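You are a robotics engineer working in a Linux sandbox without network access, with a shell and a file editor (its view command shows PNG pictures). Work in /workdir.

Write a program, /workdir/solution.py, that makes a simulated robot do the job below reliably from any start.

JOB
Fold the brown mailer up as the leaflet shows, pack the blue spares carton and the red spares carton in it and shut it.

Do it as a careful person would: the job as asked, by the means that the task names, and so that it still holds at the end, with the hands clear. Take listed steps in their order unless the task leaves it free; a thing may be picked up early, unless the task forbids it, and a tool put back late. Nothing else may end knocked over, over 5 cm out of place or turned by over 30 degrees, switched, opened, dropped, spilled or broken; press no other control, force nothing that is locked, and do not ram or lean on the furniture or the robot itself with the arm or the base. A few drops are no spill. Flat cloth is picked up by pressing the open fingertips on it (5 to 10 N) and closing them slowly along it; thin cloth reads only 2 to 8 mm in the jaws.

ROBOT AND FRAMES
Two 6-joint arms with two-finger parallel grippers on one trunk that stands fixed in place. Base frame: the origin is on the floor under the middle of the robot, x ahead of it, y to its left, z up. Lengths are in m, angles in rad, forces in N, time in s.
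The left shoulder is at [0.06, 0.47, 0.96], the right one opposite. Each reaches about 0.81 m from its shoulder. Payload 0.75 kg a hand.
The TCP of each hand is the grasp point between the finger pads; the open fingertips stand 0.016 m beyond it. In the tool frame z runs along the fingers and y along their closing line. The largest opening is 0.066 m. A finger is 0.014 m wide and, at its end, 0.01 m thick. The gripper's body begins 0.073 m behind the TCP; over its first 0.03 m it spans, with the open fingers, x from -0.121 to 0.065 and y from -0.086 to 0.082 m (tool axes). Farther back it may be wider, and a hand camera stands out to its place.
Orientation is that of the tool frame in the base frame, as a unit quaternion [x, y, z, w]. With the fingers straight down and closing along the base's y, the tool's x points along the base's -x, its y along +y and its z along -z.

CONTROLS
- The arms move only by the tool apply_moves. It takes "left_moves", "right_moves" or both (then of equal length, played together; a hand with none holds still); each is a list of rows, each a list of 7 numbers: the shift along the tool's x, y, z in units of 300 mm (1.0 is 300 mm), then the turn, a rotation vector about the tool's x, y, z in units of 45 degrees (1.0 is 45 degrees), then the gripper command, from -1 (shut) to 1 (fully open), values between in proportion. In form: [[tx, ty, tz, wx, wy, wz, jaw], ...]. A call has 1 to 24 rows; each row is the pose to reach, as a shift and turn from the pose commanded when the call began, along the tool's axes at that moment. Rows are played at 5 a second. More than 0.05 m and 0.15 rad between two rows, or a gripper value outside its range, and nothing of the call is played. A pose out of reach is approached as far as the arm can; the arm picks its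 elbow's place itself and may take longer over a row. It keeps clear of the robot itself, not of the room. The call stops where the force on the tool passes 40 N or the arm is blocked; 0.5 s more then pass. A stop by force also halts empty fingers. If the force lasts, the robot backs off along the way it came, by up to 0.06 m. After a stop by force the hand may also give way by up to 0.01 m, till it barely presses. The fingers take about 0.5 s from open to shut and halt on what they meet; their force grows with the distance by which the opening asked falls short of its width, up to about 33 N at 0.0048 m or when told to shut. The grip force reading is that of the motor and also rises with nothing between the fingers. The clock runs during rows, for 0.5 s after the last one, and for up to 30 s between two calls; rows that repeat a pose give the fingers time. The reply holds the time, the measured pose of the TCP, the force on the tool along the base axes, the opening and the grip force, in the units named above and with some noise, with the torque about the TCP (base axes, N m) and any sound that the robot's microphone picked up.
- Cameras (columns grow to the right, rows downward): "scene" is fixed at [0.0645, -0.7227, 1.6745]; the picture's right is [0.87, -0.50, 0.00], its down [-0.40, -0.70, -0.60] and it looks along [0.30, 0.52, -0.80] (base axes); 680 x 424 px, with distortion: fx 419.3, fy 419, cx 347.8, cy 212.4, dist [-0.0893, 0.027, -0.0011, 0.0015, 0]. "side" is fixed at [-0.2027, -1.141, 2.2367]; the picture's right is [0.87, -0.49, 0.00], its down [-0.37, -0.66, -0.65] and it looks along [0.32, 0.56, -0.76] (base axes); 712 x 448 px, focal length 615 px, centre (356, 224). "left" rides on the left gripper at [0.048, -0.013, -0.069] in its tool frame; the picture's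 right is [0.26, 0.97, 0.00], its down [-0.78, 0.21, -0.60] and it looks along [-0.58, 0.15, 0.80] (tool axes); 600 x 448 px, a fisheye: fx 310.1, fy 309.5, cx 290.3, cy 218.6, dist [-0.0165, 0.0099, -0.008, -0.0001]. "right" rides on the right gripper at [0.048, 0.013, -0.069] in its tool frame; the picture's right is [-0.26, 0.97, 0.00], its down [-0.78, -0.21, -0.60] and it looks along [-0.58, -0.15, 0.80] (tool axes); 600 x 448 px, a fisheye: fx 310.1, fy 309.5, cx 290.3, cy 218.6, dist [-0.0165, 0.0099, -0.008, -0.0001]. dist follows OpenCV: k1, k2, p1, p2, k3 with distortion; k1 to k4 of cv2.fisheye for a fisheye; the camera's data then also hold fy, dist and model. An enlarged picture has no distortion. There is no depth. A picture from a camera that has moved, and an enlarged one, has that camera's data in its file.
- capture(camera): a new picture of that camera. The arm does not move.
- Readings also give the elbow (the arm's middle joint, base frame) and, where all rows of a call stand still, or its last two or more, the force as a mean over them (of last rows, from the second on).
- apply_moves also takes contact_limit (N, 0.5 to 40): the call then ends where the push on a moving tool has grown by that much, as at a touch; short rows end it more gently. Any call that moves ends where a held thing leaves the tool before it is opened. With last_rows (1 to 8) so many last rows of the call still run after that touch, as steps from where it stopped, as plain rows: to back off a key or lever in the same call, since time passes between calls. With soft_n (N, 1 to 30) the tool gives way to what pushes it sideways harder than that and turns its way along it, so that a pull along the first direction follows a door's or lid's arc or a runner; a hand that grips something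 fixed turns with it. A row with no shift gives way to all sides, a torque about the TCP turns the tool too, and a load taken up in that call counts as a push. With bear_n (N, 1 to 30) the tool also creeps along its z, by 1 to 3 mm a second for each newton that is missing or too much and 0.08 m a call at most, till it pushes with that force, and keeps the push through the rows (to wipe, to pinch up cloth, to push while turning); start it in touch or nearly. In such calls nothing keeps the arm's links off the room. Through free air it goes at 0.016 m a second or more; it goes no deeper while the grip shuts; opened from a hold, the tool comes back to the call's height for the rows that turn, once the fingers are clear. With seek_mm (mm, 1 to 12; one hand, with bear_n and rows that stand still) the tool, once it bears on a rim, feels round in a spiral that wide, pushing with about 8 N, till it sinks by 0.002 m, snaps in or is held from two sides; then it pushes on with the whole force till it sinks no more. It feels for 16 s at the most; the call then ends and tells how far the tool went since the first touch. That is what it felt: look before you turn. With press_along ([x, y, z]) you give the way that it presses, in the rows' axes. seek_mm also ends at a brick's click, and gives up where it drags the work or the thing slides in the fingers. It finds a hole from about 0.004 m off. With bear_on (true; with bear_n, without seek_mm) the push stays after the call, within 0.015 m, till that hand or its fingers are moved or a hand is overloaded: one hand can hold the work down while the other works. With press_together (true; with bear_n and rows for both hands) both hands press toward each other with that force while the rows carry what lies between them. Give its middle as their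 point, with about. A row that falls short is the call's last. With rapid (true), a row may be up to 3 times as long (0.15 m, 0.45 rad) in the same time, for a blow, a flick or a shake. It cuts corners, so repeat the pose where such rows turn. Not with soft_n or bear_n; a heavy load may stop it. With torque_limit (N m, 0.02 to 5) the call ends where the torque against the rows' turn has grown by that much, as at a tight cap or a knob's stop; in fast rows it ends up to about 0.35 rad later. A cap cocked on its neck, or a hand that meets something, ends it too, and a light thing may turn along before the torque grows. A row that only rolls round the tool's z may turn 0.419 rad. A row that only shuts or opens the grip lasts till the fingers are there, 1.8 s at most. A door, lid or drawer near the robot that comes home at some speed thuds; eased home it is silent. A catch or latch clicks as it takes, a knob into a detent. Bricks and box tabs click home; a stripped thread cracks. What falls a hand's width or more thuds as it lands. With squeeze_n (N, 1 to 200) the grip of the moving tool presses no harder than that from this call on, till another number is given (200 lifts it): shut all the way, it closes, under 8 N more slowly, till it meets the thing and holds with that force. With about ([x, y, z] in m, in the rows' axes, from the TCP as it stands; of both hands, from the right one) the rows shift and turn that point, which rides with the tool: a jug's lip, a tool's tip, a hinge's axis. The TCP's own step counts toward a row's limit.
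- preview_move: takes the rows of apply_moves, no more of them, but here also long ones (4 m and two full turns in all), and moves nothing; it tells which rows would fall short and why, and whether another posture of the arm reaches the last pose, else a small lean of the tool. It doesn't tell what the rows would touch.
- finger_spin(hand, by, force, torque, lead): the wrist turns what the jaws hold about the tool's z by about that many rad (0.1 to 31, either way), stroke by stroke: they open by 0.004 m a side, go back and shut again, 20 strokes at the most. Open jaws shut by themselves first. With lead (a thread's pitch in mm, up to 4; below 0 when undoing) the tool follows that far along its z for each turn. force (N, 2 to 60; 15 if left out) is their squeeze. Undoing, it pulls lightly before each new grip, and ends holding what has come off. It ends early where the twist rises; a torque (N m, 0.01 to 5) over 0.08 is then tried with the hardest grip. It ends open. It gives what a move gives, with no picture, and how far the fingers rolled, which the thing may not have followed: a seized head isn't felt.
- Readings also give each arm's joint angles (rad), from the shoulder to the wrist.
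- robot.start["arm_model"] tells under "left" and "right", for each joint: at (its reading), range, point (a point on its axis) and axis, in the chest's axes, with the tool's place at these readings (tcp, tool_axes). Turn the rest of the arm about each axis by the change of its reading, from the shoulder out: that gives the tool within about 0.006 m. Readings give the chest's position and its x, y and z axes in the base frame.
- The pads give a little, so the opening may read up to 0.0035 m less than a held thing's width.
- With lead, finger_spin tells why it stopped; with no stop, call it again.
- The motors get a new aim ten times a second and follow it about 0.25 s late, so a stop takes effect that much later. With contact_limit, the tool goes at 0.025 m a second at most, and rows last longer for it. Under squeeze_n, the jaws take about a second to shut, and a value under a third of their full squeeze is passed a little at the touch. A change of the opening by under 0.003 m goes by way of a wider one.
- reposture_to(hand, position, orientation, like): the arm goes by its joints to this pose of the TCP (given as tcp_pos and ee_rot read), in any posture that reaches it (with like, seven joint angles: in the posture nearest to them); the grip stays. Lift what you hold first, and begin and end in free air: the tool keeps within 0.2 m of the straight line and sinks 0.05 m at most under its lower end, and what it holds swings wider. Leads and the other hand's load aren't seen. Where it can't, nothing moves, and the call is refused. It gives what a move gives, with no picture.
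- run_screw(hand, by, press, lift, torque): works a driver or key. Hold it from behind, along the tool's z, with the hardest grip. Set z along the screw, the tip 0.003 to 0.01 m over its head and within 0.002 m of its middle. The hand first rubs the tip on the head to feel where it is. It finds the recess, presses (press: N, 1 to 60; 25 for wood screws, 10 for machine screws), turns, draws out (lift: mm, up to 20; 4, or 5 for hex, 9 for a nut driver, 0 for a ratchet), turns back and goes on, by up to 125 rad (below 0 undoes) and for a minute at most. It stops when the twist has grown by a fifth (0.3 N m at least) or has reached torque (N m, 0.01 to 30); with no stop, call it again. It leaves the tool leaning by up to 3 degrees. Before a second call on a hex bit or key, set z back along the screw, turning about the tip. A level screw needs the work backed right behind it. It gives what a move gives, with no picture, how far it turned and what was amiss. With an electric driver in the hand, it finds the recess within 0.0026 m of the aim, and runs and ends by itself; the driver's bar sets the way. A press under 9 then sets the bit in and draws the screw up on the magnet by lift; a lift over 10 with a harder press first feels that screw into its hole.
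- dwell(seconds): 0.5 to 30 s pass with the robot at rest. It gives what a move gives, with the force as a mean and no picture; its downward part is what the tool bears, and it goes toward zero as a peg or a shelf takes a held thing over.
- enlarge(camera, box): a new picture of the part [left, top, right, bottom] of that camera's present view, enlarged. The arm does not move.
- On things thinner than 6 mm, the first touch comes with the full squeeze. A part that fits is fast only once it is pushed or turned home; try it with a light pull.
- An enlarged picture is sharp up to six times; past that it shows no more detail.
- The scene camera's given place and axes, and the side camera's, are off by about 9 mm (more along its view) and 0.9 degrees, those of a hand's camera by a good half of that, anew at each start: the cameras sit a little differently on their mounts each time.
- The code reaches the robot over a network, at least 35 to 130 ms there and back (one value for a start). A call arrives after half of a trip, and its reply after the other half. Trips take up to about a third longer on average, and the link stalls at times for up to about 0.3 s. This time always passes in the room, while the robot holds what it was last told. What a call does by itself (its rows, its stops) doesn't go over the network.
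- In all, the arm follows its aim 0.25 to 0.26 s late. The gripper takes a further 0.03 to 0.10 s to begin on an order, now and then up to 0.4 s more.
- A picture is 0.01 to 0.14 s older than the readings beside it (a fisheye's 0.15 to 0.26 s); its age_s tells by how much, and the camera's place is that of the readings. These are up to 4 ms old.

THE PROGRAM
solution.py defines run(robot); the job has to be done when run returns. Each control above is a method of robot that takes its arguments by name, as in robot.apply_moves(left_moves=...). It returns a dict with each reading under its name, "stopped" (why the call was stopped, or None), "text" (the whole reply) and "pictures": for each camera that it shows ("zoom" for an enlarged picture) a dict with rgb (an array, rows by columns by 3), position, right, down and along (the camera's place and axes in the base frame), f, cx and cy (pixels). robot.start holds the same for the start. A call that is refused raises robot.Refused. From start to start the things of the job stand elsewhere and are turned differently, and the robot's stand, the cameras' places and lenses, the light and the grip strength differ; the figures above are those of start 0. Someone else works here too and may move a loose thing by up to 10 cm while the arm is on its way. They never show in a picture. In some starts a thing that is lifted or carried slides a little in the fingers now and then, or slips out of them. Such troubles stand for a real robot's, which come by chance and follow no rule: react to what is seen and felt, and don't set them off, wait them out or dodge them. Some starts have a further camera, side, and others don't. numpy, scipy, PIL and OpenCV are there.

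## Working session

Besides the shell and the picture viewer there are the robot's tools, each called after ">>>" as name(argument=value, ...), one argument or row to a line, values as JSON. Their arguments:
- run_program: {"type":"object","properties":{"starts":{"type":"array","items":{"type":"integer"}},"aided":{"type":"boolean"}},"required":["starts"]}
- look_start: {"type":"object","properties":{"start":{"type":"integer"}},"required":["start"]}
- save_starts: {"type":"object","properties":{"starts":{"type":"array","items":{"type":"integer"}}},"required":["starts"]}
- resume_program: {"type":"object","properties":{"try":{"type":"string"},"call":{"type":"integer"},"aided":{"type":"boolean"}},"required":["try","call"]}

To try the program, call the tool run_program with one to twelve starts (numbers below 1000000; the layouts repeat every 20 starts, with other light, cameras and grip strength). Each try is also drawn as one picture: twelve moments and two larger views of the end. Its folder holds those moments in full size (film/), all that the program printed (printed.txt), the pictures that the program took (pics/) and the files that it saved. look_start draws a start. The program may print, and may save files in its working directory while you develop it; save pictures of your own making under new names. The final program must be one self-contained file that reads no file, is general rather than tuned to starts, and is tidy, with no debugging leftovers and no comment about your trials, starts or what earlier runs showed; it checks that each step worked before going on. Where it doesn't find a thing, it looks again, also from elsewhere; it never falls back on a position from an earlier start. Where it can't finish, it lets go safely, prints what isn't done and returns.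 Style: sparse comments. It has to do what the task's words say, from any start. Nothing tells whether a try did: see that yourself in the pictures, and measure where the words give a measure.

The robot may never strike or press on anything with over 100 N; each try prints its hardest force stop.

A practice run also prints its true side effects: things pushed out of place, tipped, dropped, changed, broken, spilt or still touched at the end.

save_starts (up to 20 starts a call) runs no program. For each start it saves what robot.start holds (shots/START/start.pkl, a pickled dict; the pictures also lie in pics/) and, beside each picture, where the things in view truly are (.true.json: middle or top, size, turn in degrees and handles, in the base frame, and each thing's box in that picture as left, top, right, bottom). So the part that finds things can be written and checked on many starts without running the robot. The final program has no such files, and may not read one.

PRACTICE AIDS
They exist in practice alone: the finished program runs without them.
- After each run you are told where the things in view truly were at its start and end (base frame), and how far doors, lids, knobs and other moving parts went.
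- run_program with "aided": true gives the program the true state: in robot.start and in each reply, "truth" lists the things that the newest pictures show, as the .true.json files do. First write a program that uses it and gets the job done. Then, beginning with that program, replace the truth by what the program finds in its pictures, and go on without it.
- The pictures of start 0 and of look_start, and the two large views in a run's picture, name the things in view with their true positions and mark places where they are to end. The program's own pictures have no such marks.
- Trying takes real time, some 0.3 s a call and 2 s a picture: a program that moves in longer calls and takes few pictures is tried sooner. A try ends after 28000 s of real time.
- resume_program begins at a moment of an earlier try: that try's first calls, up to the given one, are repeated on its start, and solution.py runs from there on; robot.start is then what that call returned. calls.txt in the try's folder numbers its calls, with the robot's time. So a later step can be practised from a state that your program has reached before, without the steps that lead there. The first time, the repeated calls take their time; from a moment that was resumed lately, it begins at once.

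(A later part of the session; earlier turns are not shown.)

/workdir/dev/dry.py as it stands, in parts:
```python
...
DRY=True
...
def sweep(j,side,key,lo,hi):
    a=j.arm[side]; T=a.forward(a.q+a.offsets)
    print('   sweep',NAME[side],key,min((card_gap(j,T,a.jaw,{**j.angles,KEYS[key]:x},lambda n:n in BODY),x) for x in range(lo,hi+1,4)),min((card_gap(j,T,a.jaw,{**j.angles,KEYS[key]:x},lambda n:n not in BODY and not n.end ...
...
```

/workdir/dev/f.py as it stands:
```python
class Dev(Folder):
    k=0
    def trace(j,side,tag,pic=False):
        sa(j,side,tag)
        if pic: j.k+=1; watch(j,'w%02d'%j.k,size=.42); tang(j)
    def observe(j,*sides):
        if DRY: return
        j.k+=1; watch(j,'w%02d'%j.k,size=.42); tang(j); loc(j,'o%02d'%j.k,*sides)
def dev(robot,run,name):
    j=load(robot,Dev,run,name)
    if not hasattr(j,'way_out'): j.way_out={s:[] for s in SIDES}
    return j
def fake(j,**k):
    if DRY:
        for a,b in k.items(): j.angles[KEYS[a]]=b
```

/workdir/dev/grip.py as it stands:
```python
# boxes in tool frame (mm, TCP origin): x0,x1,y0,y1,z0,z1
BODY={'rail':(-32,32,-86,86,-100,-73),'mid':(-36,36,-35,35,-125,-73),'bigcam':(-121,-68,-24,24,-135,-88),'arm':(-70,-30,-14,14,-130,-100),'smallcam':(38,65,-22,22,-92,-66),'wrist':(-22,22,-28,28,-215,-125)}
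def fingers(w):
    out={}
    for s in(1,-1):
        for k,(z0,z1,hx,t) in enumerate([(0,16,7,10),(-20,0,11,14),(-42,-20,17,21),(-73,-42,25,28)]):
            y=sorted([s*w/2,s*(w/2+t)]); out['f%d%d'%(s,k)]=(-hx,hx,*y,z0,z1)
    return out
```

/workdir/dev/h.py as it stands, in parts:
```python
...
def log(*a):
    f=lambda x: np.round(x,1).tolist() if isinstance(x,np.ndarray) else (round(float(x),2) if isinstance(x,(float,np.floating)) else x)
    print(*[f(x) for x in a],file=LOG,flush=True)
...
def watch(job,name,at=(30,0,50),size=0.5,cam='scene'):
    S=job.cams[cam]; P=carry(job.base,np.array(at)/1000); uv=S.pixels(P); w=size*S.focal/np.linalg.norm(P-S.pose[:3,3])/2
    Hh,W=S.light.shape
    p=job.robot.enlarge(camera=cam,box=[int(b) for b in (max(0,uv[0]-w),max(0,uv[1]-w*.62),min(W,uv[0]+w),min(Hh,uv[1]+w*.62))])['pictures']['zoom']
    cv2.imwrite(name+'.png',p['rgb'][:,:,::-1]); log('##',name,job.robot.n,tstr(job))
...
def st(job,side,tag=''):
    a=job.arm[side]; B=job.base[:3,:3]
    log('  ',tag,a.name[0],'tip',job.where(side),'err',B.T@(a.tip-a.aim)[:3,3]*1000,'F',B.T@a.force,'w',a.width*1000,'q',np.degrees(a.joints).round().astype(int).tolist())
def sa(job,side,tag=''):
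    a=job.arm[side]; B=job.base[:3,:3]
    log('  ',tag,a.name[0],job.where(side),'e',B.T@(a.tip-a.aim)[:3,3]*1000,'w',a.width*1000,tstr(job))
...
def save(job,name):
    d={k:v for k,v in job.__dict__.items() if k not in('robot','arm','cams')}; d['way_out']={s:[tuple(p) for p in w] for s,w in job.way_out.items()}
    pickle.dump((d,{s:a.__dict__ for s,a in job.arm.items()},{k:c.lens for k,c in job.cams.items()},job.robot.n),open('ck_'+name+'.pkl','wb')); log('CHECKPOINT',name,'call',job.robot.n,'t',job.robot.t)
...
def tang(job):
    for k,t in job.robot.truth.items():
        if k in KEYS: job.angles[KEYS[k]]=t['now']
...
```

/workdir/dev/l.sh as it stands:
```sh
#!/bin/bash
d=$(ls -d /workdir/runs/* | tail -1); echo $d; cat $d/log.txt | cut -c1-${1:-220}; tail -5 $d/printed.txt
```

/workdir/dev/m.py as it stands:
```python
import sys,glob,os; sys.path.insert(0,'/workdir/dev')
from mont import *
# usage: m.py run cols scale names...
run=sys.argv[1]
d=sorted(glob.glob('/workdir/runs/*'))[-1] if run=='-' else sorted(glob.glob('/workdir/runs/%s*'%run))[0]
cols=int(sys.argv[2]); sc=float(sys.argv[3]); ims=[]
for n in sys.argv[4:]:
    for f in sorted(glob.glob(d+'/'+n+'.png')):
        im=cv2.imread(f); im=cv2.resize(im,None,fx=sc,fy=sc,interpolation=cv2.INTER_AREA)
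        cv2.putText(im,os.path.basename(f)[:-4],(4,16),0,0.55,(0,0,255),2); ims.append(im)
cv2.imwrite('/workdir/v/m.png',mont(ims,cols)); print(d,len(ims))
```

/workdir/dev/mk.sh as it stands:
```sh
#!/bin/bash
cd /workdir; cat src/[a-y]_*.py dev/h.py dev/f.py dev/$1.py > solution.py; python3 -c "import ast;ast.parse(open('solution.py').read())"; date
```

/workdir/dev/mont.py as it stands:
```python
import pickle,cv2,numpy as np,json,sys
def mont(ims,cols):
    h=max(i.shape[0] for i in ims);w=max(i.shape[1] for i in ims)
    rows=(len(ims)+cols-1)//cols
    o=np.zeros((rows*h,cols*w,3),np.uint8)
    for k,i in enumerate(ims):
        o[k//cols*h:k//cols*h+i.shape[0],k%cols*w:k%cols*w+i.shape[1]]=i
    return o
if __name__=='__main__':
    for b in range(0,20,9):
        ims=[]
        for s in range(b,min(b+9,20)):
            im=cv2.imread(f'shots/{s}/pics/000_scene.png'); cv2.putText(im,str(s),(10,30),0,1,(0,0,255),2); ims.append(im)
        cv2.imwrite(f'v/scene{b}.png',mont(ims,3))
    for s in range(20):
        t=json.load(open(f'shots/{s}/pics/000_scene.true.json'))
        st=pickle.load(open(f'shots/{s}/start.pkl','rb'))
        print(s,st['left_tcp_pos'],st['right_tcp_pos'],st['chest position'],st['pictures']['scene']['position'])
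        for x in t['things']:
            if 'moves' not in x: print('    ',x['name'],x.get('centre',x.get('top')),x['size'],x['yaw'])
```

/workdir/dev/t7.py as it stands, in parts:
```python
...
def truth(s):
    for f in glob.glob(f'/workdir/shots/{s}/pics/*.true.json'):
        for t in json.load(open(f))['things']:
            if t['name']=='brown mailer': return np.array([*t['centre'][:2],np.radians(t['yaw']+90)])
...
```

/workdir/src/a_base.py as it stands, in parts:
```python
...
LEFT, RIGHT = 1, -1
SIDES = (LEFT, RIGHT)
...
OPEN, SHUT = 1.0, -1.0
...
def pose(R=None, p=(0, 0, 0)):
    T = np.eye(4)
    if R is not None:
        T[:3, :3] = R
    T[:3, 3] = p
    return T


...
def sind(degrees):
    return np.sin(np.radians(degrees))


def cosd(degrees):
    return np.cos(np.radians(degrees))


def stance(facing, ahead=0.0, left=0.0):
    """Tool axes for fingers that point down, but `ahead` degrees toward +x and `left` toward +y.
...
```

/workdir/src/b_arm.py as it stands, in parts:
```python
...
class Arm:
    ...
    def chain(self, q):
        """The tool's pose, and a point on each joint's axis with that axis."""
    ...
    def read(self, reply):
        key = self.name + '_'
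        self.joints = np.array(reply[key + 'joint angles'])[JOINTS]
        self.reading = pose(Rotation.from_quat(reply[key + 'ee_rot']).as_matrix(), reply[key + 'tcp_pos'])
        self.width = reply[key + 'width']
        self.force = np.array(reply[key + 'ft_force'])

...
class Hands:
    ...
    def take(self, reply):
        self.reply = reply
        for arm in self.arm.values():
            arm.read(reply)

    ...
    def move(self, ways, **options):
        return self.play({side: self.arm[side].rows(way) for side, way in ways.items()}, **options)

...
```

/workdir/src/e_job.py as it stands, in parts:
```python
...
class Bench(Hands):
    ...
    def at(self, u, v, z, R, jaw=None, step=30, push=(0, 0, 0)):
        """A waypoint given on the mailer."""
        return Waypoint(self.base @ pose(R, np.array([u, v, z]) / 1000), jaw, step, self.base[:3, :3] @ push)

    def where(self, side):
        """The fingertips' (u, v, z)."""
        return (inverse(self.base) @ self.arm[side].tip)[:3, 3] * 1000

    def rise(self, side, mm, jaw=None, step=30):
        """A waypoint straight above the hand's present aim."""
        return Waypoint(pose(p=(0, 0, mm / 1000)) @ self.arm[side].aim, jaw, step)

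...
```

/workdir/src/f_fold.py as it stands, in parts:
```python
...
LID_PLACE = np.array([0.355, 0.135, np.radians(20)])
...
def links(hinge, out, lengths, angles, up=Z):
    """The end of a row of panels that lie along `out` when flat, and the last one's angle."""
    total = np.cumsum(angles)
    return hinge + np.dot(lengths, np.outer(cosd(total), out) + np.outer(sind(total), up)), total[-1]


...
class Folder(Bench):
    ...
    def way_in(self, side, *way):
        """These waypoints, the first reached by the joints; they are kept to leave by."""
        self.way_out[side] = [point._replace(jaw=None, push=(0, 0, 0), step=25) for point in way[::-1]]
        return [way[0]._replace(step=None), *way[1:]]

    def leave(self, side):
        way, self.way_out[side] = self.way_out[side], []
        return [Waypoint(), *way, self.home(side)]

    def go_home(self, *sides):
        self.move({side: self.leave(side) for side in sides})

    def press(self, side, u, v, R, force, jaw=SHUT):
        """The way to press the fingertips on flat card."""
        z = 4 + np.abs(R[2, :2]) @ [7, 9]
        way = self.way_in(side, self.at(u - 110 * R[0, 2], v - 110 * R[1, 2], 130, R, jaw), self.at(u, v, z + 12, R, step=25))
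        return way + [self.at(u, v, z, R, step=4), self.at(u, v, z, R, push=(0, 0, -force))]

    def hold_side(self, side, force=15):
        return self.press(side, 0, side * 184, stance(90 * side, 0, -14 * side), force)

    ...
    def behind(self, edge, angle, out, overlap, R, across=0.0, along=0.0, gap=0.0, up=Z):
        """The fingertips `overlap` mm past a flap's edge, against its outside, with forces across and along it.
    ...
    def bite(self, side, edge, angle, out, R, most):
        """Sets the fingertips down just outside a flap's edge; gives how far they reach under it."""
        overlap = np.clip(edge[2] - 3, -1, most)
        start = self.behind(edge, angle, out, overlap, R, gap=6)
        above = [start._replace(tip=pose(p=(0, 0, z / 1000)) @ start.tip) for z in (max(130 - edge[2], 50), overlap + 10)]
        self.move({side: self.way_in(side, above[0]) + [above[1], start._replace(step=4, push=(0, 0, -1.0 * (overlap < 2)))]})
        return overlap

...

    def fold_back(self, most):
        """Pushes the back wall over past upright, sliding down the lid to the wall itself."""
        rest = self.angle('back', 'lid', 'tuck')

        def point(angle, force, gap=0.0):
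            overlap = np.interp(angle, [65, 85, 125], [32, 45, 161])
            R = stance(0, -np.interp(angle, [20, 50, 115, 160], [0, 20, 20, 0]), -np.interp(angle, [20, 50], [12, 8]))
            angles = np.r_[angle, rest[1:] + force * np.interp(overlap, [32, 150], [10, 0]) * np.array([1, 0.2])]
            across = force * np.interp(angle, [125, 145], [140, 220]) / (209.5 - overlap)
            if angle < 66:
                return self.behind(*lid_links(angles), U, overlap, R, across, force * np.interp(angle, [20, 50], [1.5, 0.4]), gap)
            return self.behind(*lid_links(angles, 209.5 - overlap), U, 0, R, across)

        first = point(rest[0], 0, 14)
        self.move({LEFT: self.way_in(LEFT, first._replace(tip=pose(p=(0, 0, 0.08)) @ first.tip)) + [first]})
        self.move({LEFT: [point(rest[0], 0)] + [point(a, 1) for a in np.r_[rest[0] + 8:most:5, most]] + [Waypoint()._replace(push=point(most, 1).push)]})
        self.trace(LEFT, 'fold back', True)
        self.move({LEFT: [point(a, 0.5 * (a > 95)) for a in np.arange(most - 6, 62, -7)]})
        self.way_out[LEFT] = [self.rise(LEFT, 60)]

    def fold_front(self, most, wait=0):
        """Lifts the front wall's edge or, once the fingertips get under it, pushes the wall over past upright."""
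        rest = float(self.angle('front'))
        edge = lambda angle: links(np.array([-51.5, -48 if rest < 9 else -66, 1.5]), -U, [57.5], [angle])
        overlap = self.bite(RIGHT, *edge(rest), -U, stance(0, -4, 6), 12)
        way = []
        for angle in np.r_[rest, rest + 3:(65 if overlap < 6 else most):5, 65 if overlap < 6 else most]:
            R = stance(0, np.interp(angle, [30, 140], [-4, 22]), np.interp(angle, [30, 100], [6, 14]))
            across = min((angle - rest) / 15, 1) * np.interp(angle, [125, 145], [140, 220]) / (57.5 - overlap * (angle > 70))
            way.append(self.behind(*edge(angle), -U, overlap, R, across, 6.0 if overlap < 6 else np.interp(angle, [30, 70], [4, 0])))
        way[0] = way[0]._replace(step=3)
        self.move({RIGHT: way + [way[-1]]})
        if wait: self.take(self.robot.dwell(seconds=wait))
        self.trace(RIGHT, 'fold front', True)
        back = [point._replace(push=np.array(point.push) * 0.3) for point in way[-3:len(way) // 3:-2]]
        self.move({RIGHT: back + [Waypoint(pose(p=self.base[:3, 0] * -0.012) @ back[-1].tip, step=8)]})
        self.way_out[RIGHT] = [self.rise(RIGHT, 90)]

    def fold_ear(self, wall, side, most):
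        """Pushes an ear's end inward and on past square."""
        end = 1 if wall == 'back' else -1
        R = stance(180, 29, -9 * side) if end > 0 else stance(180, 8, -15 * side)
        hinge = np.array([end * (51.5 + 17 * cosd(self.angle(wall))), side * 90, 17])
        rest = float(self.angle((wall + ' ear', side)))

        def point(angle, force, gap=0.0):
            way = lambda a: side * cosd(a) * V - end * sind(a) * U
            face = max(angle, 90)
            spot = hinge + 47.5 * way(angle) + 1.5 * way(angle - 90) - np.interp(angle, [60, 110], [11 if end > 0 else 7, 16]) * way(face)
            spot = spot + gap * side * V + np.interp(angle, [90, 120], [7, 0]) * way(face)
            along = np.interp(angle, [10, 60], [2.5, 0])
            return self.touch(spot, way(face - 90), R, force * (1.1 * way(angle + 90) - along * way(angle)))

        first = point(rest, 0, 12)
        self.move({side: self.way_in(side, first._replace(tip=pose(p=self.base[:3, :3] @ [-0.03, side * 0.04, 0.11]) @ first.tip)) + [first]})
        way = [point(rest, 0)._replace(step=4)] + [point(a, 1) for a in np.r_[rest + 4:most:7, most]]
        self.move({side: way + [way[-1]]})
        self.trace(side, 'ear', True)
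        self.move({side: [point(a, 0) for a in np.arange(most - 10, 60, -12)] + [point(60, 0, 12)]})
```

```bash
cd /workdir
python3 - <<'E'
s=open('src/f_fold.py').read()
new='''    def tip_base(self, most):
        """With the front wall held down, raises all the rest by the tuck, so that the front crease keeps an angle."""
        rest = self.angle('back', 'lid', 'tuck')

        def point(angle, sprung, gap=0.0):
            edge, last = links(np.array([-51.5, 40, 1.5]), U, [103, 58.1, 99.8, 51.6], np.r_[angle, rest + sprung * np.array([8, 6, 2])])
            lean = np.interp(angle, [0, 25], [12, 22])
            return self.behind(edge, last, U, 28, stance(-90, -lean, -3 - lean * 0.9), 0.8 * sprung, 0.5 * sprung, gap)

        first = point(0, 0, 12)
        self.move({LEFT: self.way_in(LEFT, first._replace(tip=pose(p=(0, 0, 0.07)) @ first.tip)) + [first]})
        angles = np.r_[3:most:3, most]
        self.move({LEFT: [point(0, 0)] + [point(a, min(a / 9, 1)) for a in angles]})
        self.trace(LEFT, 'tip base', True)
        self.move({LEFT: [point(a, 0) for a in angles[-2::-2]] + [point(0, 0, 12)]})

    def fold_back('''
s=s.replace("    def fold_back(",new)
old=s[s.index("    def fold_front("):s.index("    def fold_ear(")]
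new='''    def fold_front(self, most, wait=0):
        """Gets the fingertips under the front wall's edge and pushes the wall over past upright."""
        rest = float(self.angle('front'))
        edge = lambda angle: links(np.array([-51.5, -62, 1.5]), -U, [57.5], [angle])
        lean = lambda angle: stance(0, np.interp(angle, [rest, rest + 15, 90, 140], [14, 22, 22, 22]), np.interp(angle, [30, 100], [3, 14]))
        overlap = self.bite(RIGHT, *edge(rest), -U, lean(rest), 14)
        way = []
        for angle in np.r_[rest, rest + 3:most:5, most]:
            across = min((angle - rest) / 15, 1) * np.interp(angle, [125, 145], [150, 220]) / (57.5 - overlap * (angle > 70))
            way.append(self.behind(*edge(angle), -U, overlap, lean(angle), across, np.interp(angle, [20, 70], [3.5, 0])))
        way[0] = way[0]._replace(step=3)
        self.move({RIGHT: way + [way[-1]]})
        if wait: self.take(self.robot.dwell(seconds=wait))
        self.trace(RIGHT, 'fold front', True)
        back = [self.behind(*edge(angle), -U, overlap, lean(angle)) for angle in np.arange(most - 8, 55, -10)]
        self.move({RIGHT: back})
        self.way_out[RIGHT] = [self.rise(RIGHT, 90)]

'''
s=s.replace(old,new)
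s=s.replace("overlap = np.clip(edge[2] - 3, -1, most)","overlap = np.clip(edge[2] - 3 - 14 * max(0, -R[:, 2] @ out), -1, most)")
open('src/f_fold.py','w').write(s)
E
cat > dev/x2.py <<'E'
def run(robot):
    j=dev(robot,'028','lift')
    j.move({RIGHT:j.press(RIGHT,-82,25,stance(-90,0,22),15)}); j.observe(LEFT)
    j.tip_base(48); j.go_home(LEFT); j.observe(LEFT); j.go_home(RIGHT); fake(j,F=19); j.observe(*SIDES); save(j,'tipped')
    j.move({LEFT:j.press(LEFT,33,-5,stance(90,-8,-22),20)}); j.observe(RIGHT); save(j,'held'); sweep(j,LEFT,'F',0,142)
    j.fold_front(146); j.go_home(RIGHT); fake(j,F=76); j.observe(RIGHT)
    save(j,'front0')
    for wait in (0,25)[:2-DRY]:
        j.fold_front(146,wait*(not DRY)); j.go_home(RIGHT); j.observe(RIGHT)
    j.move({RIGHT:j.hold_side(RIGHT),LEFT:j.leave(LEFT)}); j.observe(LEFT); save(j,'front'); sweep(j,RIGHT,'B',0,142)
    j.fold_back(146); j.go_home(LEFT,RIGHT); fake(j,B=70); j.observe(*SIDES); save(j,'back')
E
dev/mk.sh x2; python3 dev/dry.py | cut -c1-200 | head -22
```

```text
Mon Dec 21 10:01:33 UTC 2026
38 hh78 | r ->[-82,25,7] q3>53 q4 1..19 q5>53 q6 -52..127 body(55,bigcam,r.front ear) fing(1,f-10,front) z58 x0.19
13 hh123 | l ->[256,38,74] q3>43 q4 1..18 q5>68 q6 -61..-41 body(54,smallcam,tuck) fing(9,f-12,tuck) z131 x0.99
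20 hh108 | l ->[29,35,256] q3>55 q4 18..32 q5>77 q6 -62..-51 body(51,smallcam,tuck) fing(-5,f10,tuck) z131 x0.99
17 hh128 | l ->[256,38,74] q3>50 q4 18..32 q5>79 q6 -62..-54 body(54,smallcam,tuck) fing(-4,f10,tuck) z131 x0.99
14 hh121 | l ->[12,188,175] q3>43 q4 0..18 q5>65 q6 -61..-39 body(54,smallcam,tuck) fing(9,f-12,tuck) z131 x0.99
36 hh78 | r ->[-20,-200,175] q3>53 q4 0..19 q5>53 q6 -59..127 body(55,bigcam,r.front ear) fing(1,f-10,front) z58 x0.19
39 hh103 | l ->[33,-5,8] q3>104 q4 0..36 q5>33 q6 -33..121 body(22,rail,lid) fing(1,f-10,base) z56 x0.30
   sweep left F ((22, 'rail', 'lid'), 0) ((14, 'f-11', 'back'), 0)
23 hh47 | r ->[-119,-62,3] q3>59 q4 -12..0 q5>42 q6 -50..61 body(73,mid,front) fing(5,f-10,front) z66 x0.17
29 hh3 | r ->[-22,-54,27] q3>74 q4 -23..-7 q5>31 q6 50..70 body(50,smallcam,front) fing(-5,f-10,front) z66 x0.18
10 hh3 | r ->[-88,-61,33] q3>74 q4 -19..-7 q5>31 q6 50..65 body(52,smallcam,front) fing(11,f-10,front) z73 x0.20
19 hh51 | r ->[-20,-200,175] q3>58 q4 -19..0 q5>35 q6 -59..65 body(84,smallcam,front) fing(11,f-10,front) z81 x0.20
22 hh38 | r ->[-80,-61,41] q3>59 q4 -3..0 q5>41 q6 -51..50 body(70,rail,r.front ear) fing(6,f-10,front) z100 x0.22
18 hh3 | r ->[-22,-54,27] q3>74 q4 -11..-3 q5>30 q6 49..55 body(31,smallcam,front) fing(-6,f-10,front) z71 x0.22
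10 hh3 | r ->[-90,-61,34] q3>74 q4 -10..-4 q5>31 q6 50..54 body(34,smallcam,front) fing(-6,f-10,front) z73 x0.21
19 hh45 | r ->[-20,-200,175] q3>58 q4 -6..0 q5>42 q6 -59..53 body(67,mid,front) fing(17,f-11,front) z94 x0.21
38 hh129 | r ->[0,-184,6] q3>58 q4 0..15 q5>55 q6 -52..109 body(68,smallcam,r.front ear) fing(1,f-10,r.inner) z77 x0.33 | l ->[12,188,175] q3>104 q4 0..36 q5>33 q6 -39..121 body(22,rail,lid) fing(1,f-
   sweep right B ((8, 'smallcam', 'r.wing'), 104) ((15, 'f-11', 'r.inner'), 0)
18 hh192 | l ->[263,-3,72] q3>36 q4 0..10 q5>67 q6 -33..37 body(44,rail,tuck) fing(12,f-12,tuck) z141 x0.99
28 hh68 | l ->[19,-6,30] q3>52 q4 10..23 q5>48 q6 35..51 body(30,bigcam,tuck) fing(-6,f-10,tuck) z102 x0.32
12 hh69 | l ->[129,-1,163] q3>58 q4 15..23 q5>51 q6 41..48 body(31,bigcam,tuck) fing(28,f10,base) z103 x0.36
36 hh146 | l ->[12,188,175] q3>49 q4 0..20 q5>65 q6 -39..45 body(118,bigcam,tuck) fing(97,f10,lid) z215 x0.99 | r ->[-20,-200,175] q3>58 q4 0..15 q5>55 q6 -59..109 body(68,smallcam,r.front ear) fing(1
```

```bash
cd /workdir && python3 - <<'E'
s=open('src/f_fold.py').read()
s=s.replace("np.array([-51.5, -62, 1.5])","np.array([-51.5, -68, 1.5])")
s=s.replace("stance(0, np.interp(angle, [rest, rest + 15, 90, 140], [14, 22, 22, 22]), np.interp(angle, [30, 100], [3, 14]))","stance(0, np.interp(angle, [20, 70], [10, 22]), 14)")
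open('src/f_fold.py','w').write(s)
E
dev/mk.sh x2; python3 dev/dry.py | cut -c1-200 | sed -n 9,12p
```

```text
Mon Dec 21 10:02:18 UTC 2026
23 hh59 | r ->[-120,-66,4] q3>60 q4 0..5 q5>31 q6 -51..46 body(65,rail,r.front ear) fing(5,f-11,front) z63 x0.19
29 hh8 | r ->[-22,-60,27] q3>75 q4 -11..5 q5>27 q6 44..57 body(51,smallcam,front) fing(-5,f-10,front) z63 x0.19
10 hh9 | r ->[-89,-67,34] q3>76 q4 -11..-7 q5>27 q6 49..57 body(53,smallcam,front) fing(10,f-10,front) z73 x0.21
18 hh57 | r ->[-20,-200,175] q3>58 q4 -7..0 q5>28 q6 -59..54 body(84,smallcam,front) fing(10,f-10,front) z82 x0.21
```

>>> resume_program(
  try="028_start19",
  call=63,
  aided=true,
)

```text
start 19: the program ran to its end; ended at 289 s after 59 calls; force stops 0; side effects: none; picture: runs/032_start19/film.png
truly, at the start (base frame, m): brown mailer middle [0.351, 0.015, 0.741], turned -65.0 degrees; blue spares carton middle [0.625, -0.107, 0.748], turned 157.0 degrees; brown mailer inside top [0.354, 0.017, 0.743], turned -65.0 degrees; red spares carton middle [0.524, -0.144, 0.748], turned -38.0 degrees; brown mailer right inner wall middle [0.429, -0.154, 0.741], turned to -0.0 degrees (shut 90.0, open 0.0); brown mailer right wall top middle [0.416, -0.126, 0.741], turned to -0.0 degrees (shut 90.0, open 0.0); brown mailer right outer wall middle [0.402, -0.096, 0.741], turned to -0.0 degrees (shut 90.0, open 0.0); brown mailer right front ear middle [0.326, -0.12, 0.741], turned to -0.0 degrees (shut 90.0, open 0.0); fifth rib middle [0.459, -0.373, 0.762], turned 0.0 degrees; third rib middle [0.491, -0.369, 0.762], turned 0.0 degrees; brown mailer left outer wall middle [0.3, 0.126, 0.741], turned to -0.0 degrees (shut 90.0, open 0.0); brown mailer right back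 ear middle [0.47, -0.054, 0.741], turned to 0.0 degrees (shut 90.0, open 0.0); brown mailer left wall top middle [0.286, 0.156, 0.741], turned to -0.0 degrees (shut 90.0, open 0.0); brown mailer left back ear middle [0.376, 0.15, 0.741], turned to 0.0 degrees (shut 90.0, open 0.0); brown mailer left inner wall middle [0.273, 0.184, 0.741], turned to -0.0 degrees (shut 90.0, open 0.0); seventh rib middle [0.523, -0.377, 0.762], turned 0.0 degrees
truly, at the end (base frame, m): brown mailer middle [0.355, 0.123, 0.742], turned -68.0 degrees; blue spares carton middle [0.625, -0.107, 0.748], turned 157.0 degrees; brown mailer inside top [0.358, 0.125, 0.743], turned -68.0 degrees; red spares carton middle [0.524, -0.144, 0.748], turned -38.0 degrees; brown mailer left lid wing middle [0.377, 0.244, 0.848], turned to 0.0 degrees (shut 90.0, open 0.0); brown mailer right lid wing middle [0.456, 0.053, 0.848], turned to 0.0 degrees (shut 90.0, open 0.0); brown mailer left back ear middle [0.367, 0.25, 0.768], turned to -0.9 degrees (shut 90.0, open 0.0); brown mailer left inner wall middle [0.284, 0.296, 0.742], turned to 0.0 degrees (shut 90.0, open 0.0); brown mailer right inner wall middle [0.425, -0.049, 0.742], turned to 0.5 degrees (shut 90.0, open 0.0); brown mailer left wall top middle [0.296, 0.266, 0.742], turned to 0.0 degrees (shut 90.0, open 0.0); brown mailer right wall top middle [0.413, -0.02, 0.741], turned to 0.1 degrees (shut 90.0, open 0.0); brown mailer tuck flap middle [0.417, 0.149, 0.923], turned to 0.6 degrees (shut 90.0, open 0.0); brown mailer left outer wall middle [0.308, 0.236, 0.742], turned to 0.2 degrees (shut 90.0, open 0.0); brown mailer right back ear middle [0.452, 0.042, 0.768], turned to -0.9 degrees (shut 90.0, open 0.0); brown mailer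 right outer wall middle [0.401, 0.01, 0.742], turned to -0.0 degrees (shut 90.0, open 0.0); brown mailer lid middle [0.417, 0.149, 0.847], turned to 15.1 degrees (shut 90.0, open 0.0)
truly, parts that move: brown mailer right inner wall turns from 90 (shut) to 0 (open) degrees: -0 at the start, -0 to 0.6 on the way, 0.5 at the end; brown mailer right wall top turns from 90 (shut) to 0 (open) degrees: -0 at the start, -0.4 to 0.1 on the way, 0.1 at the end; brown mailer right outer wall turns from 90 (shut) to 0 (open) degrees: -0 at the start, -0.8 to 0.6 on the way, -0 at the end; brown mailer right front ear turns from 90 (shut) to 0 (open) degrees: -0 at the start, -0 to -0 on the way, 0 at the end; brown mailer left outer wall turns from 90 (shut) to 0 (open) degrees: -0 at the start, -0 to 0.6 on the way, 0.2 at the end; brown mailer right back ear turns from 90 (shut) to 0 (open) degrees: 0 at the start, -6.5 to 0 on the way, -0.9 at the end; brown mailer left wall top turns from 90 (shut) to 0 (open) degrees: -0 at the start, -0 to -0 on the way, 0 at the end; brown mailer left back ear turns from 90 (shut) to 0 (open) degrees: 0 at the start, -6.5 to 0.1 on the way, -0.9 at the end
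```

```bash
cd /workdir && dev/l.sh | grep -v '^## w'; python3 dev/m.py - 5 0.4 'w*'
```

```text
/workdir/runs/032_start19
## o05 67 moved [3.4, -1.4, -0.1] [(215, 243)] B=22  | box err -5 3 0.8 tilt 0
   tip base l [29.4, 33.4, 254.8] e [-2.2, -2.2, -1.6] w 0.2 B=16  | box err -4 3 0.8 tilt 0
## o07 74 moved [-2.5, 2.8, -0.0] [(199, 242)] B=16  | box err -1 -0 0.8 tilt 0
## o08 79 moved [2.2, -2.6, -0.0] [(268, 298), (264, 305)]   | box err -3 2 0.8 tilt 0
CHECKPOINT tipped call 79 t 159.9
## o09 83 moved [-0.2, 0.0, 0.1] [(203, 213)] B=16 F=4 Lid=6  | box err -3 2 0.8 tilt 0
CHECKPOINT held call 83 t 169.6
   fold front r [-7.1, -69.3, 28.2] e [3.1, -9.2, -6.5] w 0.0 B=16 F=4 Lid=7  | box err -2 1 0.8 tilt 0
## o11 91 moved [0.5, -0.8, 0.9] [(185, 200)] B=16 F=4 Lid=7  | box err -3 2 -0.1 tilt 0
CHECKPOINT front0 call 91 t 189.5
   fold front r [-7.1, -69.6, 27.6] e [3.5, -9.5, -6.8] w 0.0 B=17 F=4 Lid=7  | box err -2 2 0.9 tilt 0
## o13 99 moved [1.2, -0.5, 0.1] [(189, 200)] B=17 F=4 Lid=7  | box err -3 3 0.8 tilt 0
   fold front r [-5.5, -69.8, 28.2] e [5.5, -9.7, -6.0] w 0.1 B=17 F=5 Lid=7  | box err -3 2 0.8 tilt 0
## o15 108 moved [1.0, -0.3, 0.1] [(189, 200)] B=17 F=5 Lid=7  | box err -4 2 0.6 tilt 0
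## o16 112 moved [0.7, -0.3, -0.1] [(282, 299)] B=17 F=5  | box err -5 2 0.7 tilt 0
CHECKPOINT front call 112 t 264.9
   fold back l [13.8, -9.6, 39.7] e [-5.3, -4.1, 9.8] w 0.1 B=140 F=5 Lid=17 lBE=-6 rBE=-6  | box err -5 2 0.7 tilt 0
## o18 122 moved [-2.1, -0.7, 0.6] [(104, 319), (137, 355)] Lid=15  | box err -3 2 0.2 tilt 0
CHECKPOINT back call 122 t 288.4
/workdir/runs/032_start19 14
```

View /workdir/v/m.png

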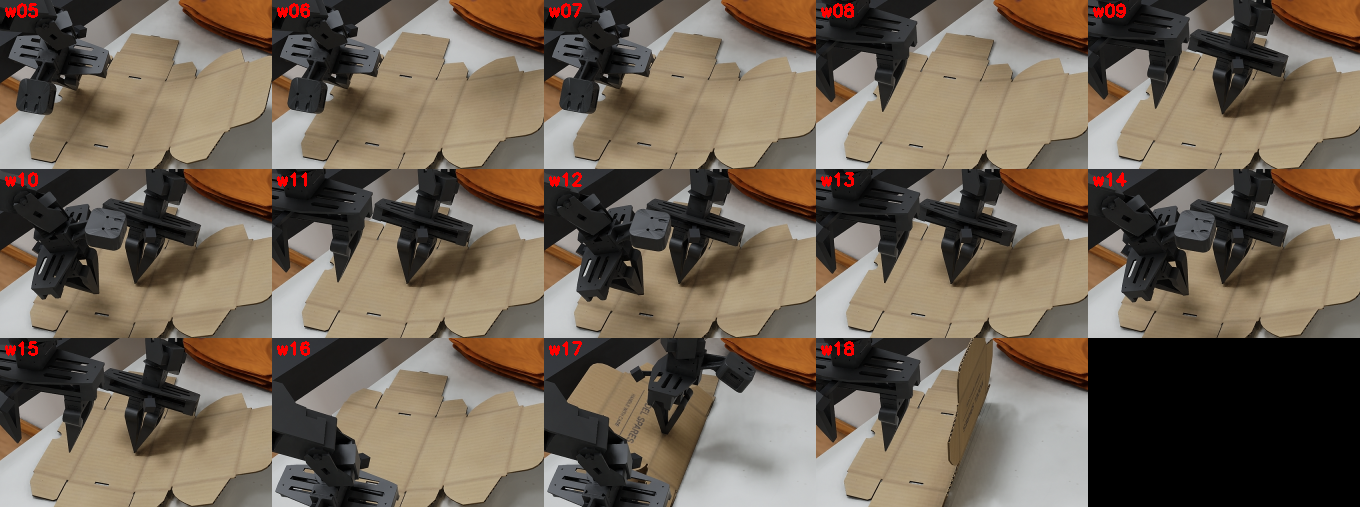

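```bash
cd /workdir && cat > dev/x3.py <<'E'
def run(robot):
    j=dev(robot,'028','lift'); self=j
    j.move({RIGHT:j.press(RIGHT,-82,25,stance(-90,0,22),15)}); j.observe(LEFT); save(j,'hf'); log(j.angles)
    rest = self.angle('back', 'lid', 'tuck')
    def point(angle, sprung, gap=0.0):
            edge, last = links(np.array([-51.5, 40, 1.5]), U, [103, 58.1, 99.8, 51.6], np.r_[angle, rest + sprung * np.array([8, 6, 2])])
            lean = np.interp(angle, [0, 25], [12, 22])
            return self.behind(edge, last, U, 28, stance(-90, -lean, -3 - lean * 0.9), 0.8 * sprung, 0.5 * sprung, gap)
    first = point(0, 0, 12)
    self.move({LEFT: self.way_in(LEFT, first._replace(tip=pose(p=(0, 0, 0.07)) @ first.tip)) + [first]})
    for k,aa in enumerate(([0],[3,6,9],[12,15,18],[21,24,27],[30,33,36],[39,42,45])):
        self.move({LEFT: [point(a, min(a / 9, 1)) for a in aa]}); watch(j,'w%d'%k,(100,0,110),.6); sa(j,LEFT)
E
dev/mk.sh x3
```

```text
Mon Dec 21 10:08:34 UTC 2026
```

>>> resume_program(
  try="028_start19",
  call=63,
  aided=true,
)

```text
start 19: the program ran to its end; ended at 147 s after 17 calls; force stops 0; side effects: mailer front is still touched; picture: runs/033_start19/film.png
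truly, at the start (base frame, m): brown mailer middle [0.351, 0.015, 0.741], turned -65.0 degrees; blue spares carton middle [0.625, -0.107, 0.748], turned 157.0 degrees; brown mailer inside top [0.354, 0.017, 0.743], turned -65.0 degrees; red spares carton middle [0.524, -0.144, 0.748], turned -38.0 degrees; brown mailer right inner wall middle [0.429, -0.154, 0.741], turned to -0.0 degrees (shut 90.0, open 0.0); brown mailer right wall top middle [0.416, -0.126, 0.741], turned to -0.0 degrees (shut 90.0, open 0.0); brown mailer right outer wall middle [0.402, -0.096, 0.741], turned to -0.0 degrees (shut 90.0, open 0.0); brown mailer right front ear middle [0.326, -0.12, 0.741], turned to -0.0 degrees (shut 90.0, open 0.0); fifth rib middle [0.459, -0.373, 0.762], turned 0.0 degrees; third rib middle [0.491, -0.369, 0.762], turned 0.0 degrees; brown mailer left outer wall middle [0.3, 0.126, 0.741], turned to -0.0 degrees (shut 90.0, open 0.0); brown mailer right back ear middle [0.47, -0.054, 0.741], turned to 0.0 degrees (shut 90.0, open 0.0); brown mailer left wall top middle [0.286, 0.156, 0.741], turned to -0.0 degrees (shut 90.0, open 0.0); brown mailer left back ear middle [0.376, 0.15, 0.741], turned to 0.0 degrees (shut 90.0, open 0.0); brown mailer left inner wall middle [0.273, 0.184, 0.741], turned to -0.0 degrees (shut 90.0, open 0.0); seventh rib middle [0.523, -0.377, 0.762], turned 0.0 degrees
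truly, at the end (base frame, m): brown mailer middle [0.354, 0.127, 0.741], turned -69.0 degrees; blue spares carton middle [0.625, -0.107, 0.748], turned 157.0 degrees; brown mailer inside top [0.358, 0.128, 0.743], turned -69.0 degrees; red spares carton middle [0.524, -0.144, 0.748], turned -38.0 degrees; brown mailer front wall middle [0.279, 0.099, 0.741], turned to 0.0 degrees (shut 90.0, open 0.0); brown mailer left front ear middle [0.24, 0.204, 0.742], turned to 0.1 degrees (shut 90.0, open 0.0); brown mailer right front ear middle [0.319, -0.006, 0.742], turned to 0.0 degrees (shut 90.0, open 0.0); brown mailer left outer wall middle [0.311, 0.241, 0.742], turned to 0.5 degrees (shut 90.0, open 0.0); brown mailer left wall top middle [0.3, 0.272, 0.742], turned to -0.0 degrees (shut 90.0, open 0.0); brown mailer back wall middle [0.428, 0.155, 0.75], turned to 16.2 degrees (shut 90.0, open 0.0); brown mailer right outer wall middle [0.397, 0.012, 0.742], turned to 0.5 degrees (shut 90.0, open 0.0); brown mailer left inner wall middle [0.289, 0.301, 0.742], turned to -0.0 degrees (shut 90.0, open 0.0); brown mailer left back ear middle [0.388, 0.259, 0.749], turned to 0.1 degrees (shut 90.0, open 0.0); brown mailer right wall top middle [0.408, -0.018, 0.742], turned to -0.2 degrees (shut 90.0, open 0.0); brown mailer right back ear middle [0.466, 0.049, 0.749], turned to 0.0 degrees (shut 90.0, open 0.0); brown mailer right inner wall middle [0.419, -0.048, 0.742], turned to 0.2 degrees (shut 90.0, open 0.0)
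truly, parts that move: brown mailer right inner wall turns from 90 (shut) to 0 (open) degrees: -0 at the start, -0 to 0.2 on the way, 0.2 at the end; brown mailer right wall top turns from 90 (shut) to 0 (open) degrees: -0 at the start, -0.2 to -0 on the way, -0.2 at the end; brown mailer right outer wall turns from 90 (shut) to 0 (open) degrees: -0 at the start, -0 to 0.5 on the way, 0.5 at the end; brown mailer right front ear turns from 90 (shut) to 0 (open) degrees: -0 at the start, -0 to -0 on the way, 0 at the end; brown mailer left outer wall turns from 90 (shut) to 0 (open) degrees: -0 at the start, -0 to 0.5 on the way, 0.5 at the end; brown mailer right back ear turns from 90 (shut) to 0 (open) degrees: 0 at the start, 0 to 0 on the way, 0 at the end; brown mailer left wall top turns from 90 (shut) to 0 (open) degrees: -0 at the start, -0 to -0 on the way, -0 at the end; brown mailer left back ear turns from 90 (shut) to 0 (open) degrees: 0 at the start, 0 to 0.1 on the way, 0.1 at the end
```

```bash
cd /workdir && dev/l.sh | grep -v '^## w'; python3 dev/m.py - 3 0.6 'w?'
```

```text
/workdir/runs/033_start19
## o05 67 moved [3.9, -0.4, -0.3] [(220, 241)] B=21  | box err -4 3 0.9 tilt 0
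CHECKPOINT hf call 67 t 135.1
{('inner', 1): -0.0, ('inner', -1): 0.1, ('top', 1): -0.0, ('top', -1): -0.2, ('outer', -1): 0.2, ('outer', 1): 0.0, ('front ear', -1): 0.0, ('back ear', 1): 0.1, ('back ear', -1): 0.0, ('front ear', 1): 0.0, ('wing', 1)
    l [247.2, 37.0, 70.3] e [-0.1, -1.3, 2.2] w 0.2 B=21 Lid=10  | box err -4 3 0.9 tilt 0
    l [192.4, 37.5, 146.9] e [-1.9, -0.8, 1.8] w 0.2 B=35 F=4 Lid=14  | box err -4 3 0.9 tilt 4
    l [160.0, 36.4, 178.7] e [-2.2, -2.0, -1.0] w 0.2 B=40 F=9 Lid=15  | box err -5 2 0.9 tilt 9
    l [123.4, 36.9, 207.3] e [-1.9, -1.7, -2.0] w 0.2 B=46 F=12 Lid=18  | box err -5 2 0.9 tilt 12
    l [85.5, 38.2, 232.1] e [-0.6, -0.2, -1.3] w 0.2 B=52 F=16 Lid=19 T=2  | box err -6 2 0.9 tilt 16
    l [45.6, 34.9, 250.6] e [-2.4, -1.5, -0.9] w 0.2 B=16  | box err -4 3 0.9 tilt 0
/workdir/runs/033_start19 6
```

View /workdir/v/m.png

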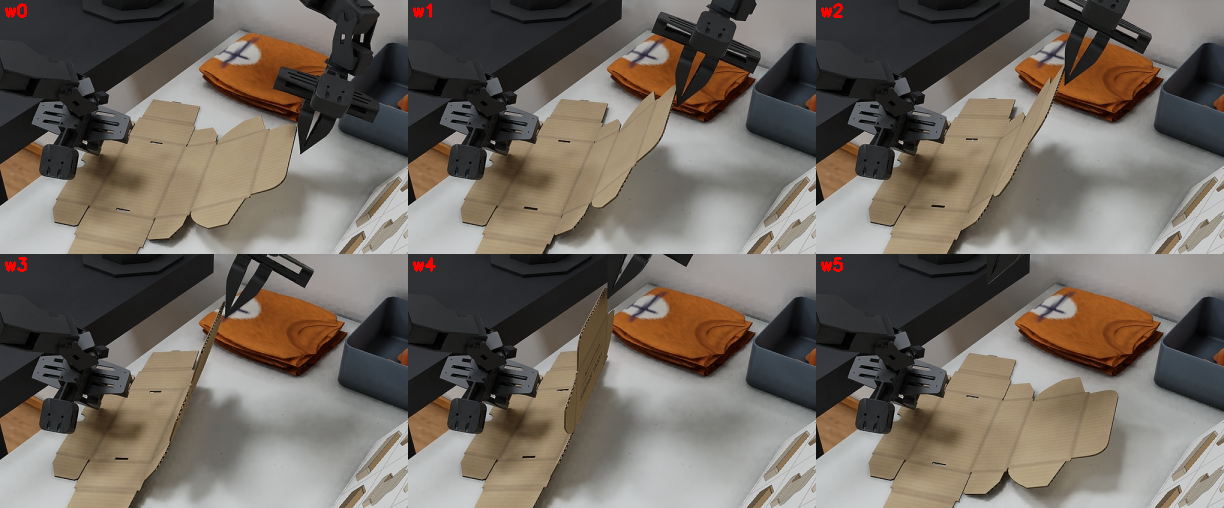

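```bash
cd /workdir
cat > dev/x3.py <<'E'
def run(robot):
    j=dev(robot,'028','held')
    def F(j):
        if DRY: return 0
        j.k+=1; watch(j,'w%02d'%j.k,(-90,-50,10),.15); tang(j); return j.robot.truth['F']['now'] if 'F' in j.robot.truth else None
    R=stance(-90,4,3)
    def P(a,ac=0,al=0,gap=0,dz=0,step=30):
        e,_=links(np.array([-51.5,-55,1.5]),-U,[57.5],[a]); way=lambda a:-cosd(a)*U+sind(a)*Z
        c=e+1.5*way(a-90)+[-gap,0,0.7+dz]
        yy=R[:,1]*np.sign(R[0,1])
        return j.at(*(c+33*yy),R,OPEN,step,ac*way(a+90)-al*way(a))
    j.move({RIGHT:j.way_in(RIGHT,P(0,gap=7,dz=120))})
    for al in (2.5,4,6):
        j.move({RIGHT:[P(0,gap=7,dz=12),P(0,gap=7,step=4)._replace(push=(0,0,-1)),P(0,step=3),P(0,0,al)]}); st(j,RIGHT); F(j)
        j.move({RIGHT:[P(a,min(a/15,1)*2.4,al) for a in np.r_[3:46:5]]})
        log('try',al,F(j),j.where(RIGHT))
        j.move({RIGHT:[P(38),P(30),P(30,gap=20),P(0,gap=20,dz=45)]}); r=F(j); log('rest',r)
        if r and r>4: break
E
dev/mk.sh x3;  python3 dev/dry.py | cut -c1-200 | head -8
```

```text
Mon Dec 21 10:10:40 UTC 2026
27 hh52 | r ->[-83,-55,123] q3>56 q4 0..0 q5>74 q6 -51..137 body(202,smallcam,front) fing(117,f-10,front) z203 x0.99
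12 hh20 | r ->[-76,-55,3] q3>59 q4 0..0 q5>58 q6 136..137 body(82,smallcam,front) fing(-1,f-10,front) z83 x0.20
 9 hh8 | r ->[-62,-55,43] q3>54 q4 0..0 q5>60 q6 135..136 body(85,smallcam,front) fing(0,f-10,front) z87 x0.21
   # try 2.5 0 [-61.65620087 -55.06027831  42.61878692]
 5 hh9 | r ->[-96,-55,48] q3>55 q4 0..0 q5>61 q6 135..138 body(111,smallcam,front) fing(26,f-10,front) z112 x0.99
   # rest 0
10 hh20 | r ->[-76,-55,3] q3>60 q4 0..0 q5>58 q6 136..138 body(82,smallcam,front) fing(-1,f-10,front) z83 x0.20
 9 hh8 | r ->[-62,-55,43] q3>54 q4 0..0 q5>60 q6 135..136 body(85,smallcam,front) fing(0,f-10,front) z87 x0.21
```

>>> resume_program(
  try="028_start19",
  call=67,
  aided=true,
)

```text
start 19: the program ran to its end; ended at 157 s after 14 calls; force stops 0; side effects: mailer is still touched; picture: runs/034_start19/film.png
truly, at the start (base frame, m): brown mailer middle [0.351, 0.015, 0.741], turned -65.0 degrees; blue spares carton middle [0.625, -0.107, 0.748], turned 157.0 degrees; brown mailer inside top [0.354, 0.017, 0.743], turned -65.0 degrees; red spares carton middle [0.524, -0.144, 0.748], turned -38.0 degrees; brown mailer right inner wall middle [0.429, -0.154, 0.741], turned to -0.0 degrees (shut 90.0, open 0.0); brown mailer right wall top middle [0.416, -0.126, 0.741], turned to -0.0 degrees (shut 90.0, open 0.0); brown mailer right outer wall middle [0.402, -0.096, 0.741], turned to -0.0 degrees (shut 90.0, open 0.0); brown mailer right front ear middle [0.326, -0.12, 0.741], turned to -0.0 degrees (shut 90.0, open 0.0); fifth rib middle [0.459, -0.373, 0.762], turned 0.0 degrees; third rib middle [0.491, -0.369, 0.762], turned 0.0 degrees; brown mailer left outer wall middle [0.3, 0.126, 0.741], turned to -0.0 degrees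 (shut 90.0, open 0.0); brown mailer right back ear middle [0.47, -0.054, 0.741], turned to 0.0 degrees (shut 90.0, open 0.0); brown mailer left wall top middle [0.286, 0.156, 0.741], turned to -0.0 degrees (shut 90.0, open 0.0); brown mailer left back ear middle [0.376, 0.15, 0.741], turned to 0.0 degrees (shut 90.0, open 0.0); brown mailer left inner wall middle [0.273, 0.184, 0.741], turned to -0.0 degrees (shut 90.0, open 0.0); seventh rib middle [0.523, -0.377, 0.762], turned 0.0 degrees
truly, at the end (base frame, m): brown mailer middle [0.355, 0.125, 0.741], turned -69.0 degrees; blue spares carton middle [0.625, -0.107, 0.748], turned 157.0 degrees; brown mailer inside top [0.359, 0.127, 0.743], turned -69.0 degrees; red spares carton middle [0.524, -0.144, 0.748], turned -38.0 degrees; brown mailer back wall middle [0.428, 0.154, 0.752], turned to 21.5 degrees (shut 90.0, open 0.0); brown mailer front wall middle [0.281, 0.096, 0.746], turned to 9.9 degrees (shut 90.0, open 0.0); brown mailer right front ear middle [0.323, -0.008, 0.746], turned to 0.0 degrees (shut 90.0, open 0.0); brown mailer left back ear middle [0.386, 0.258, 0.752], turned to 0.1 degrees (shut 90.0, open 0.0); brown mailer lid middle [0.493, 0.179, 0.788], turned to 9.6 degrees (shut 90.0, open 0.0); brown mailer right back ear middle [0.468, 0.049, 0.752], turned to 0.0 degrees (shut 90.0, open 0.0); brown mailer left outer wall middle [0.311, 0.239, 0.742], turned to 0.9 degrees (shut 90.0, open 0.0); brown mailer right outer wall middle [0.4, 0.011, 0.742], turned to 0.9 degrees (shut 90.0, open 0.0); brown mailer right wall top middle [0.412, -0.019, 0.742], turned to -0.2 degrees (shut 90.0, open 0.0); brown mailer left front ear middle [0.241, 0.201, 0.746], turned to -0.0 degrees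 (shut 90.0, open 0.0); brown mailer left wall top middle [0.299, 0.269, 0.742], turned to -0.0 degrees (shut 90.0, open 0.0); brown mailer left lid wing middle [0.456, 0.275, 0.789], turned to 0.0 degrees (shut 90.0, open 0.0)
truly, parts that move: brown mailer right inner wall turns from 90 (shut) to 0 (open) degrees: -0 at the start, -0 to 0.2 on the way, 0.2 at the end; brown mailer right wall top turns from 90 (shut) to 0 (open) degrees: -0 at the start, -0.2 to -0 on the way, -0.2 at the end; brown mailer right outer wall turns from 90 (shut) to 0 (open) degrees: -0 at the start, -0 to 0.9 on the way, 0.9 at the end; brown mailer right front ear turns from 90 (shut) to 0 (open) degrees: -0 at the start, -0 to -0 on the way, 0 at the end; brown mailer left outer wall turns from 90 (shut) to 0 (open) degrees: -0 at the start, -0 to 1.2 on the way, 0.9 at the end; brown mailer right back ear turns from 90 (shut) to 0 (open) degrees: 0 at the start, 0 to 0 on the way, 0 at the end; brown mailer left wall top turns from 90 (shut) to 0 (open) degrees: -0 at the start, -0 to -0 on the way, -0 at the end; brown mailer left back ear turns from 90 (shut) to 0 (open) degrees: 0 at the start, 0 to 0.1 on the way, 0.1 at the end
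```

```bash
cd /workdir && dev/l.sh; python3 dev/m.py - 3 0.5 'w*'
```

```text
/workdir/runs/034_start19
    r tip [-74.8, -56.6, 3.7] err [1.3, -1.5, 0.7] F [-14.9, -11.5, 3.8] w 65.9 q [65, 55, 60, 0, 60, 137]
## w06 71 B=22 Lid=10  | box err -2 2 0.8 tilt 0
## w07 73 B=22 Lid=10  | box err -2 2 0.8 tilt 0
try 2.5 1.3 [-50.0, -65.5, 46.1]
## w08 75 B=22 Lid=10  | box err -2 2 0.8 tilt 0
rest 1.3
    r tip [-74.4, -56.8, 3.6] err [1.7, -1.8, 0.6] F [-14.2, -9.1, 1.7] w 65.9 q [65, 55, 60, 0, 60, 136]
## w09 77 B=22 Lid=10  | box err -2 2 0.8 tilt 0
## w10 79 B=22 F=29 Lid=10  | box err -1 2 0.8 tilt 3
try 4 29.1 [-65.0, -58.7, 38.0]
## w11 81 B=22 F=10 Lid=10  | box err -1 2 0.8 tilt 0
rest 9.9
/workdir/runs/034_start19 6
```

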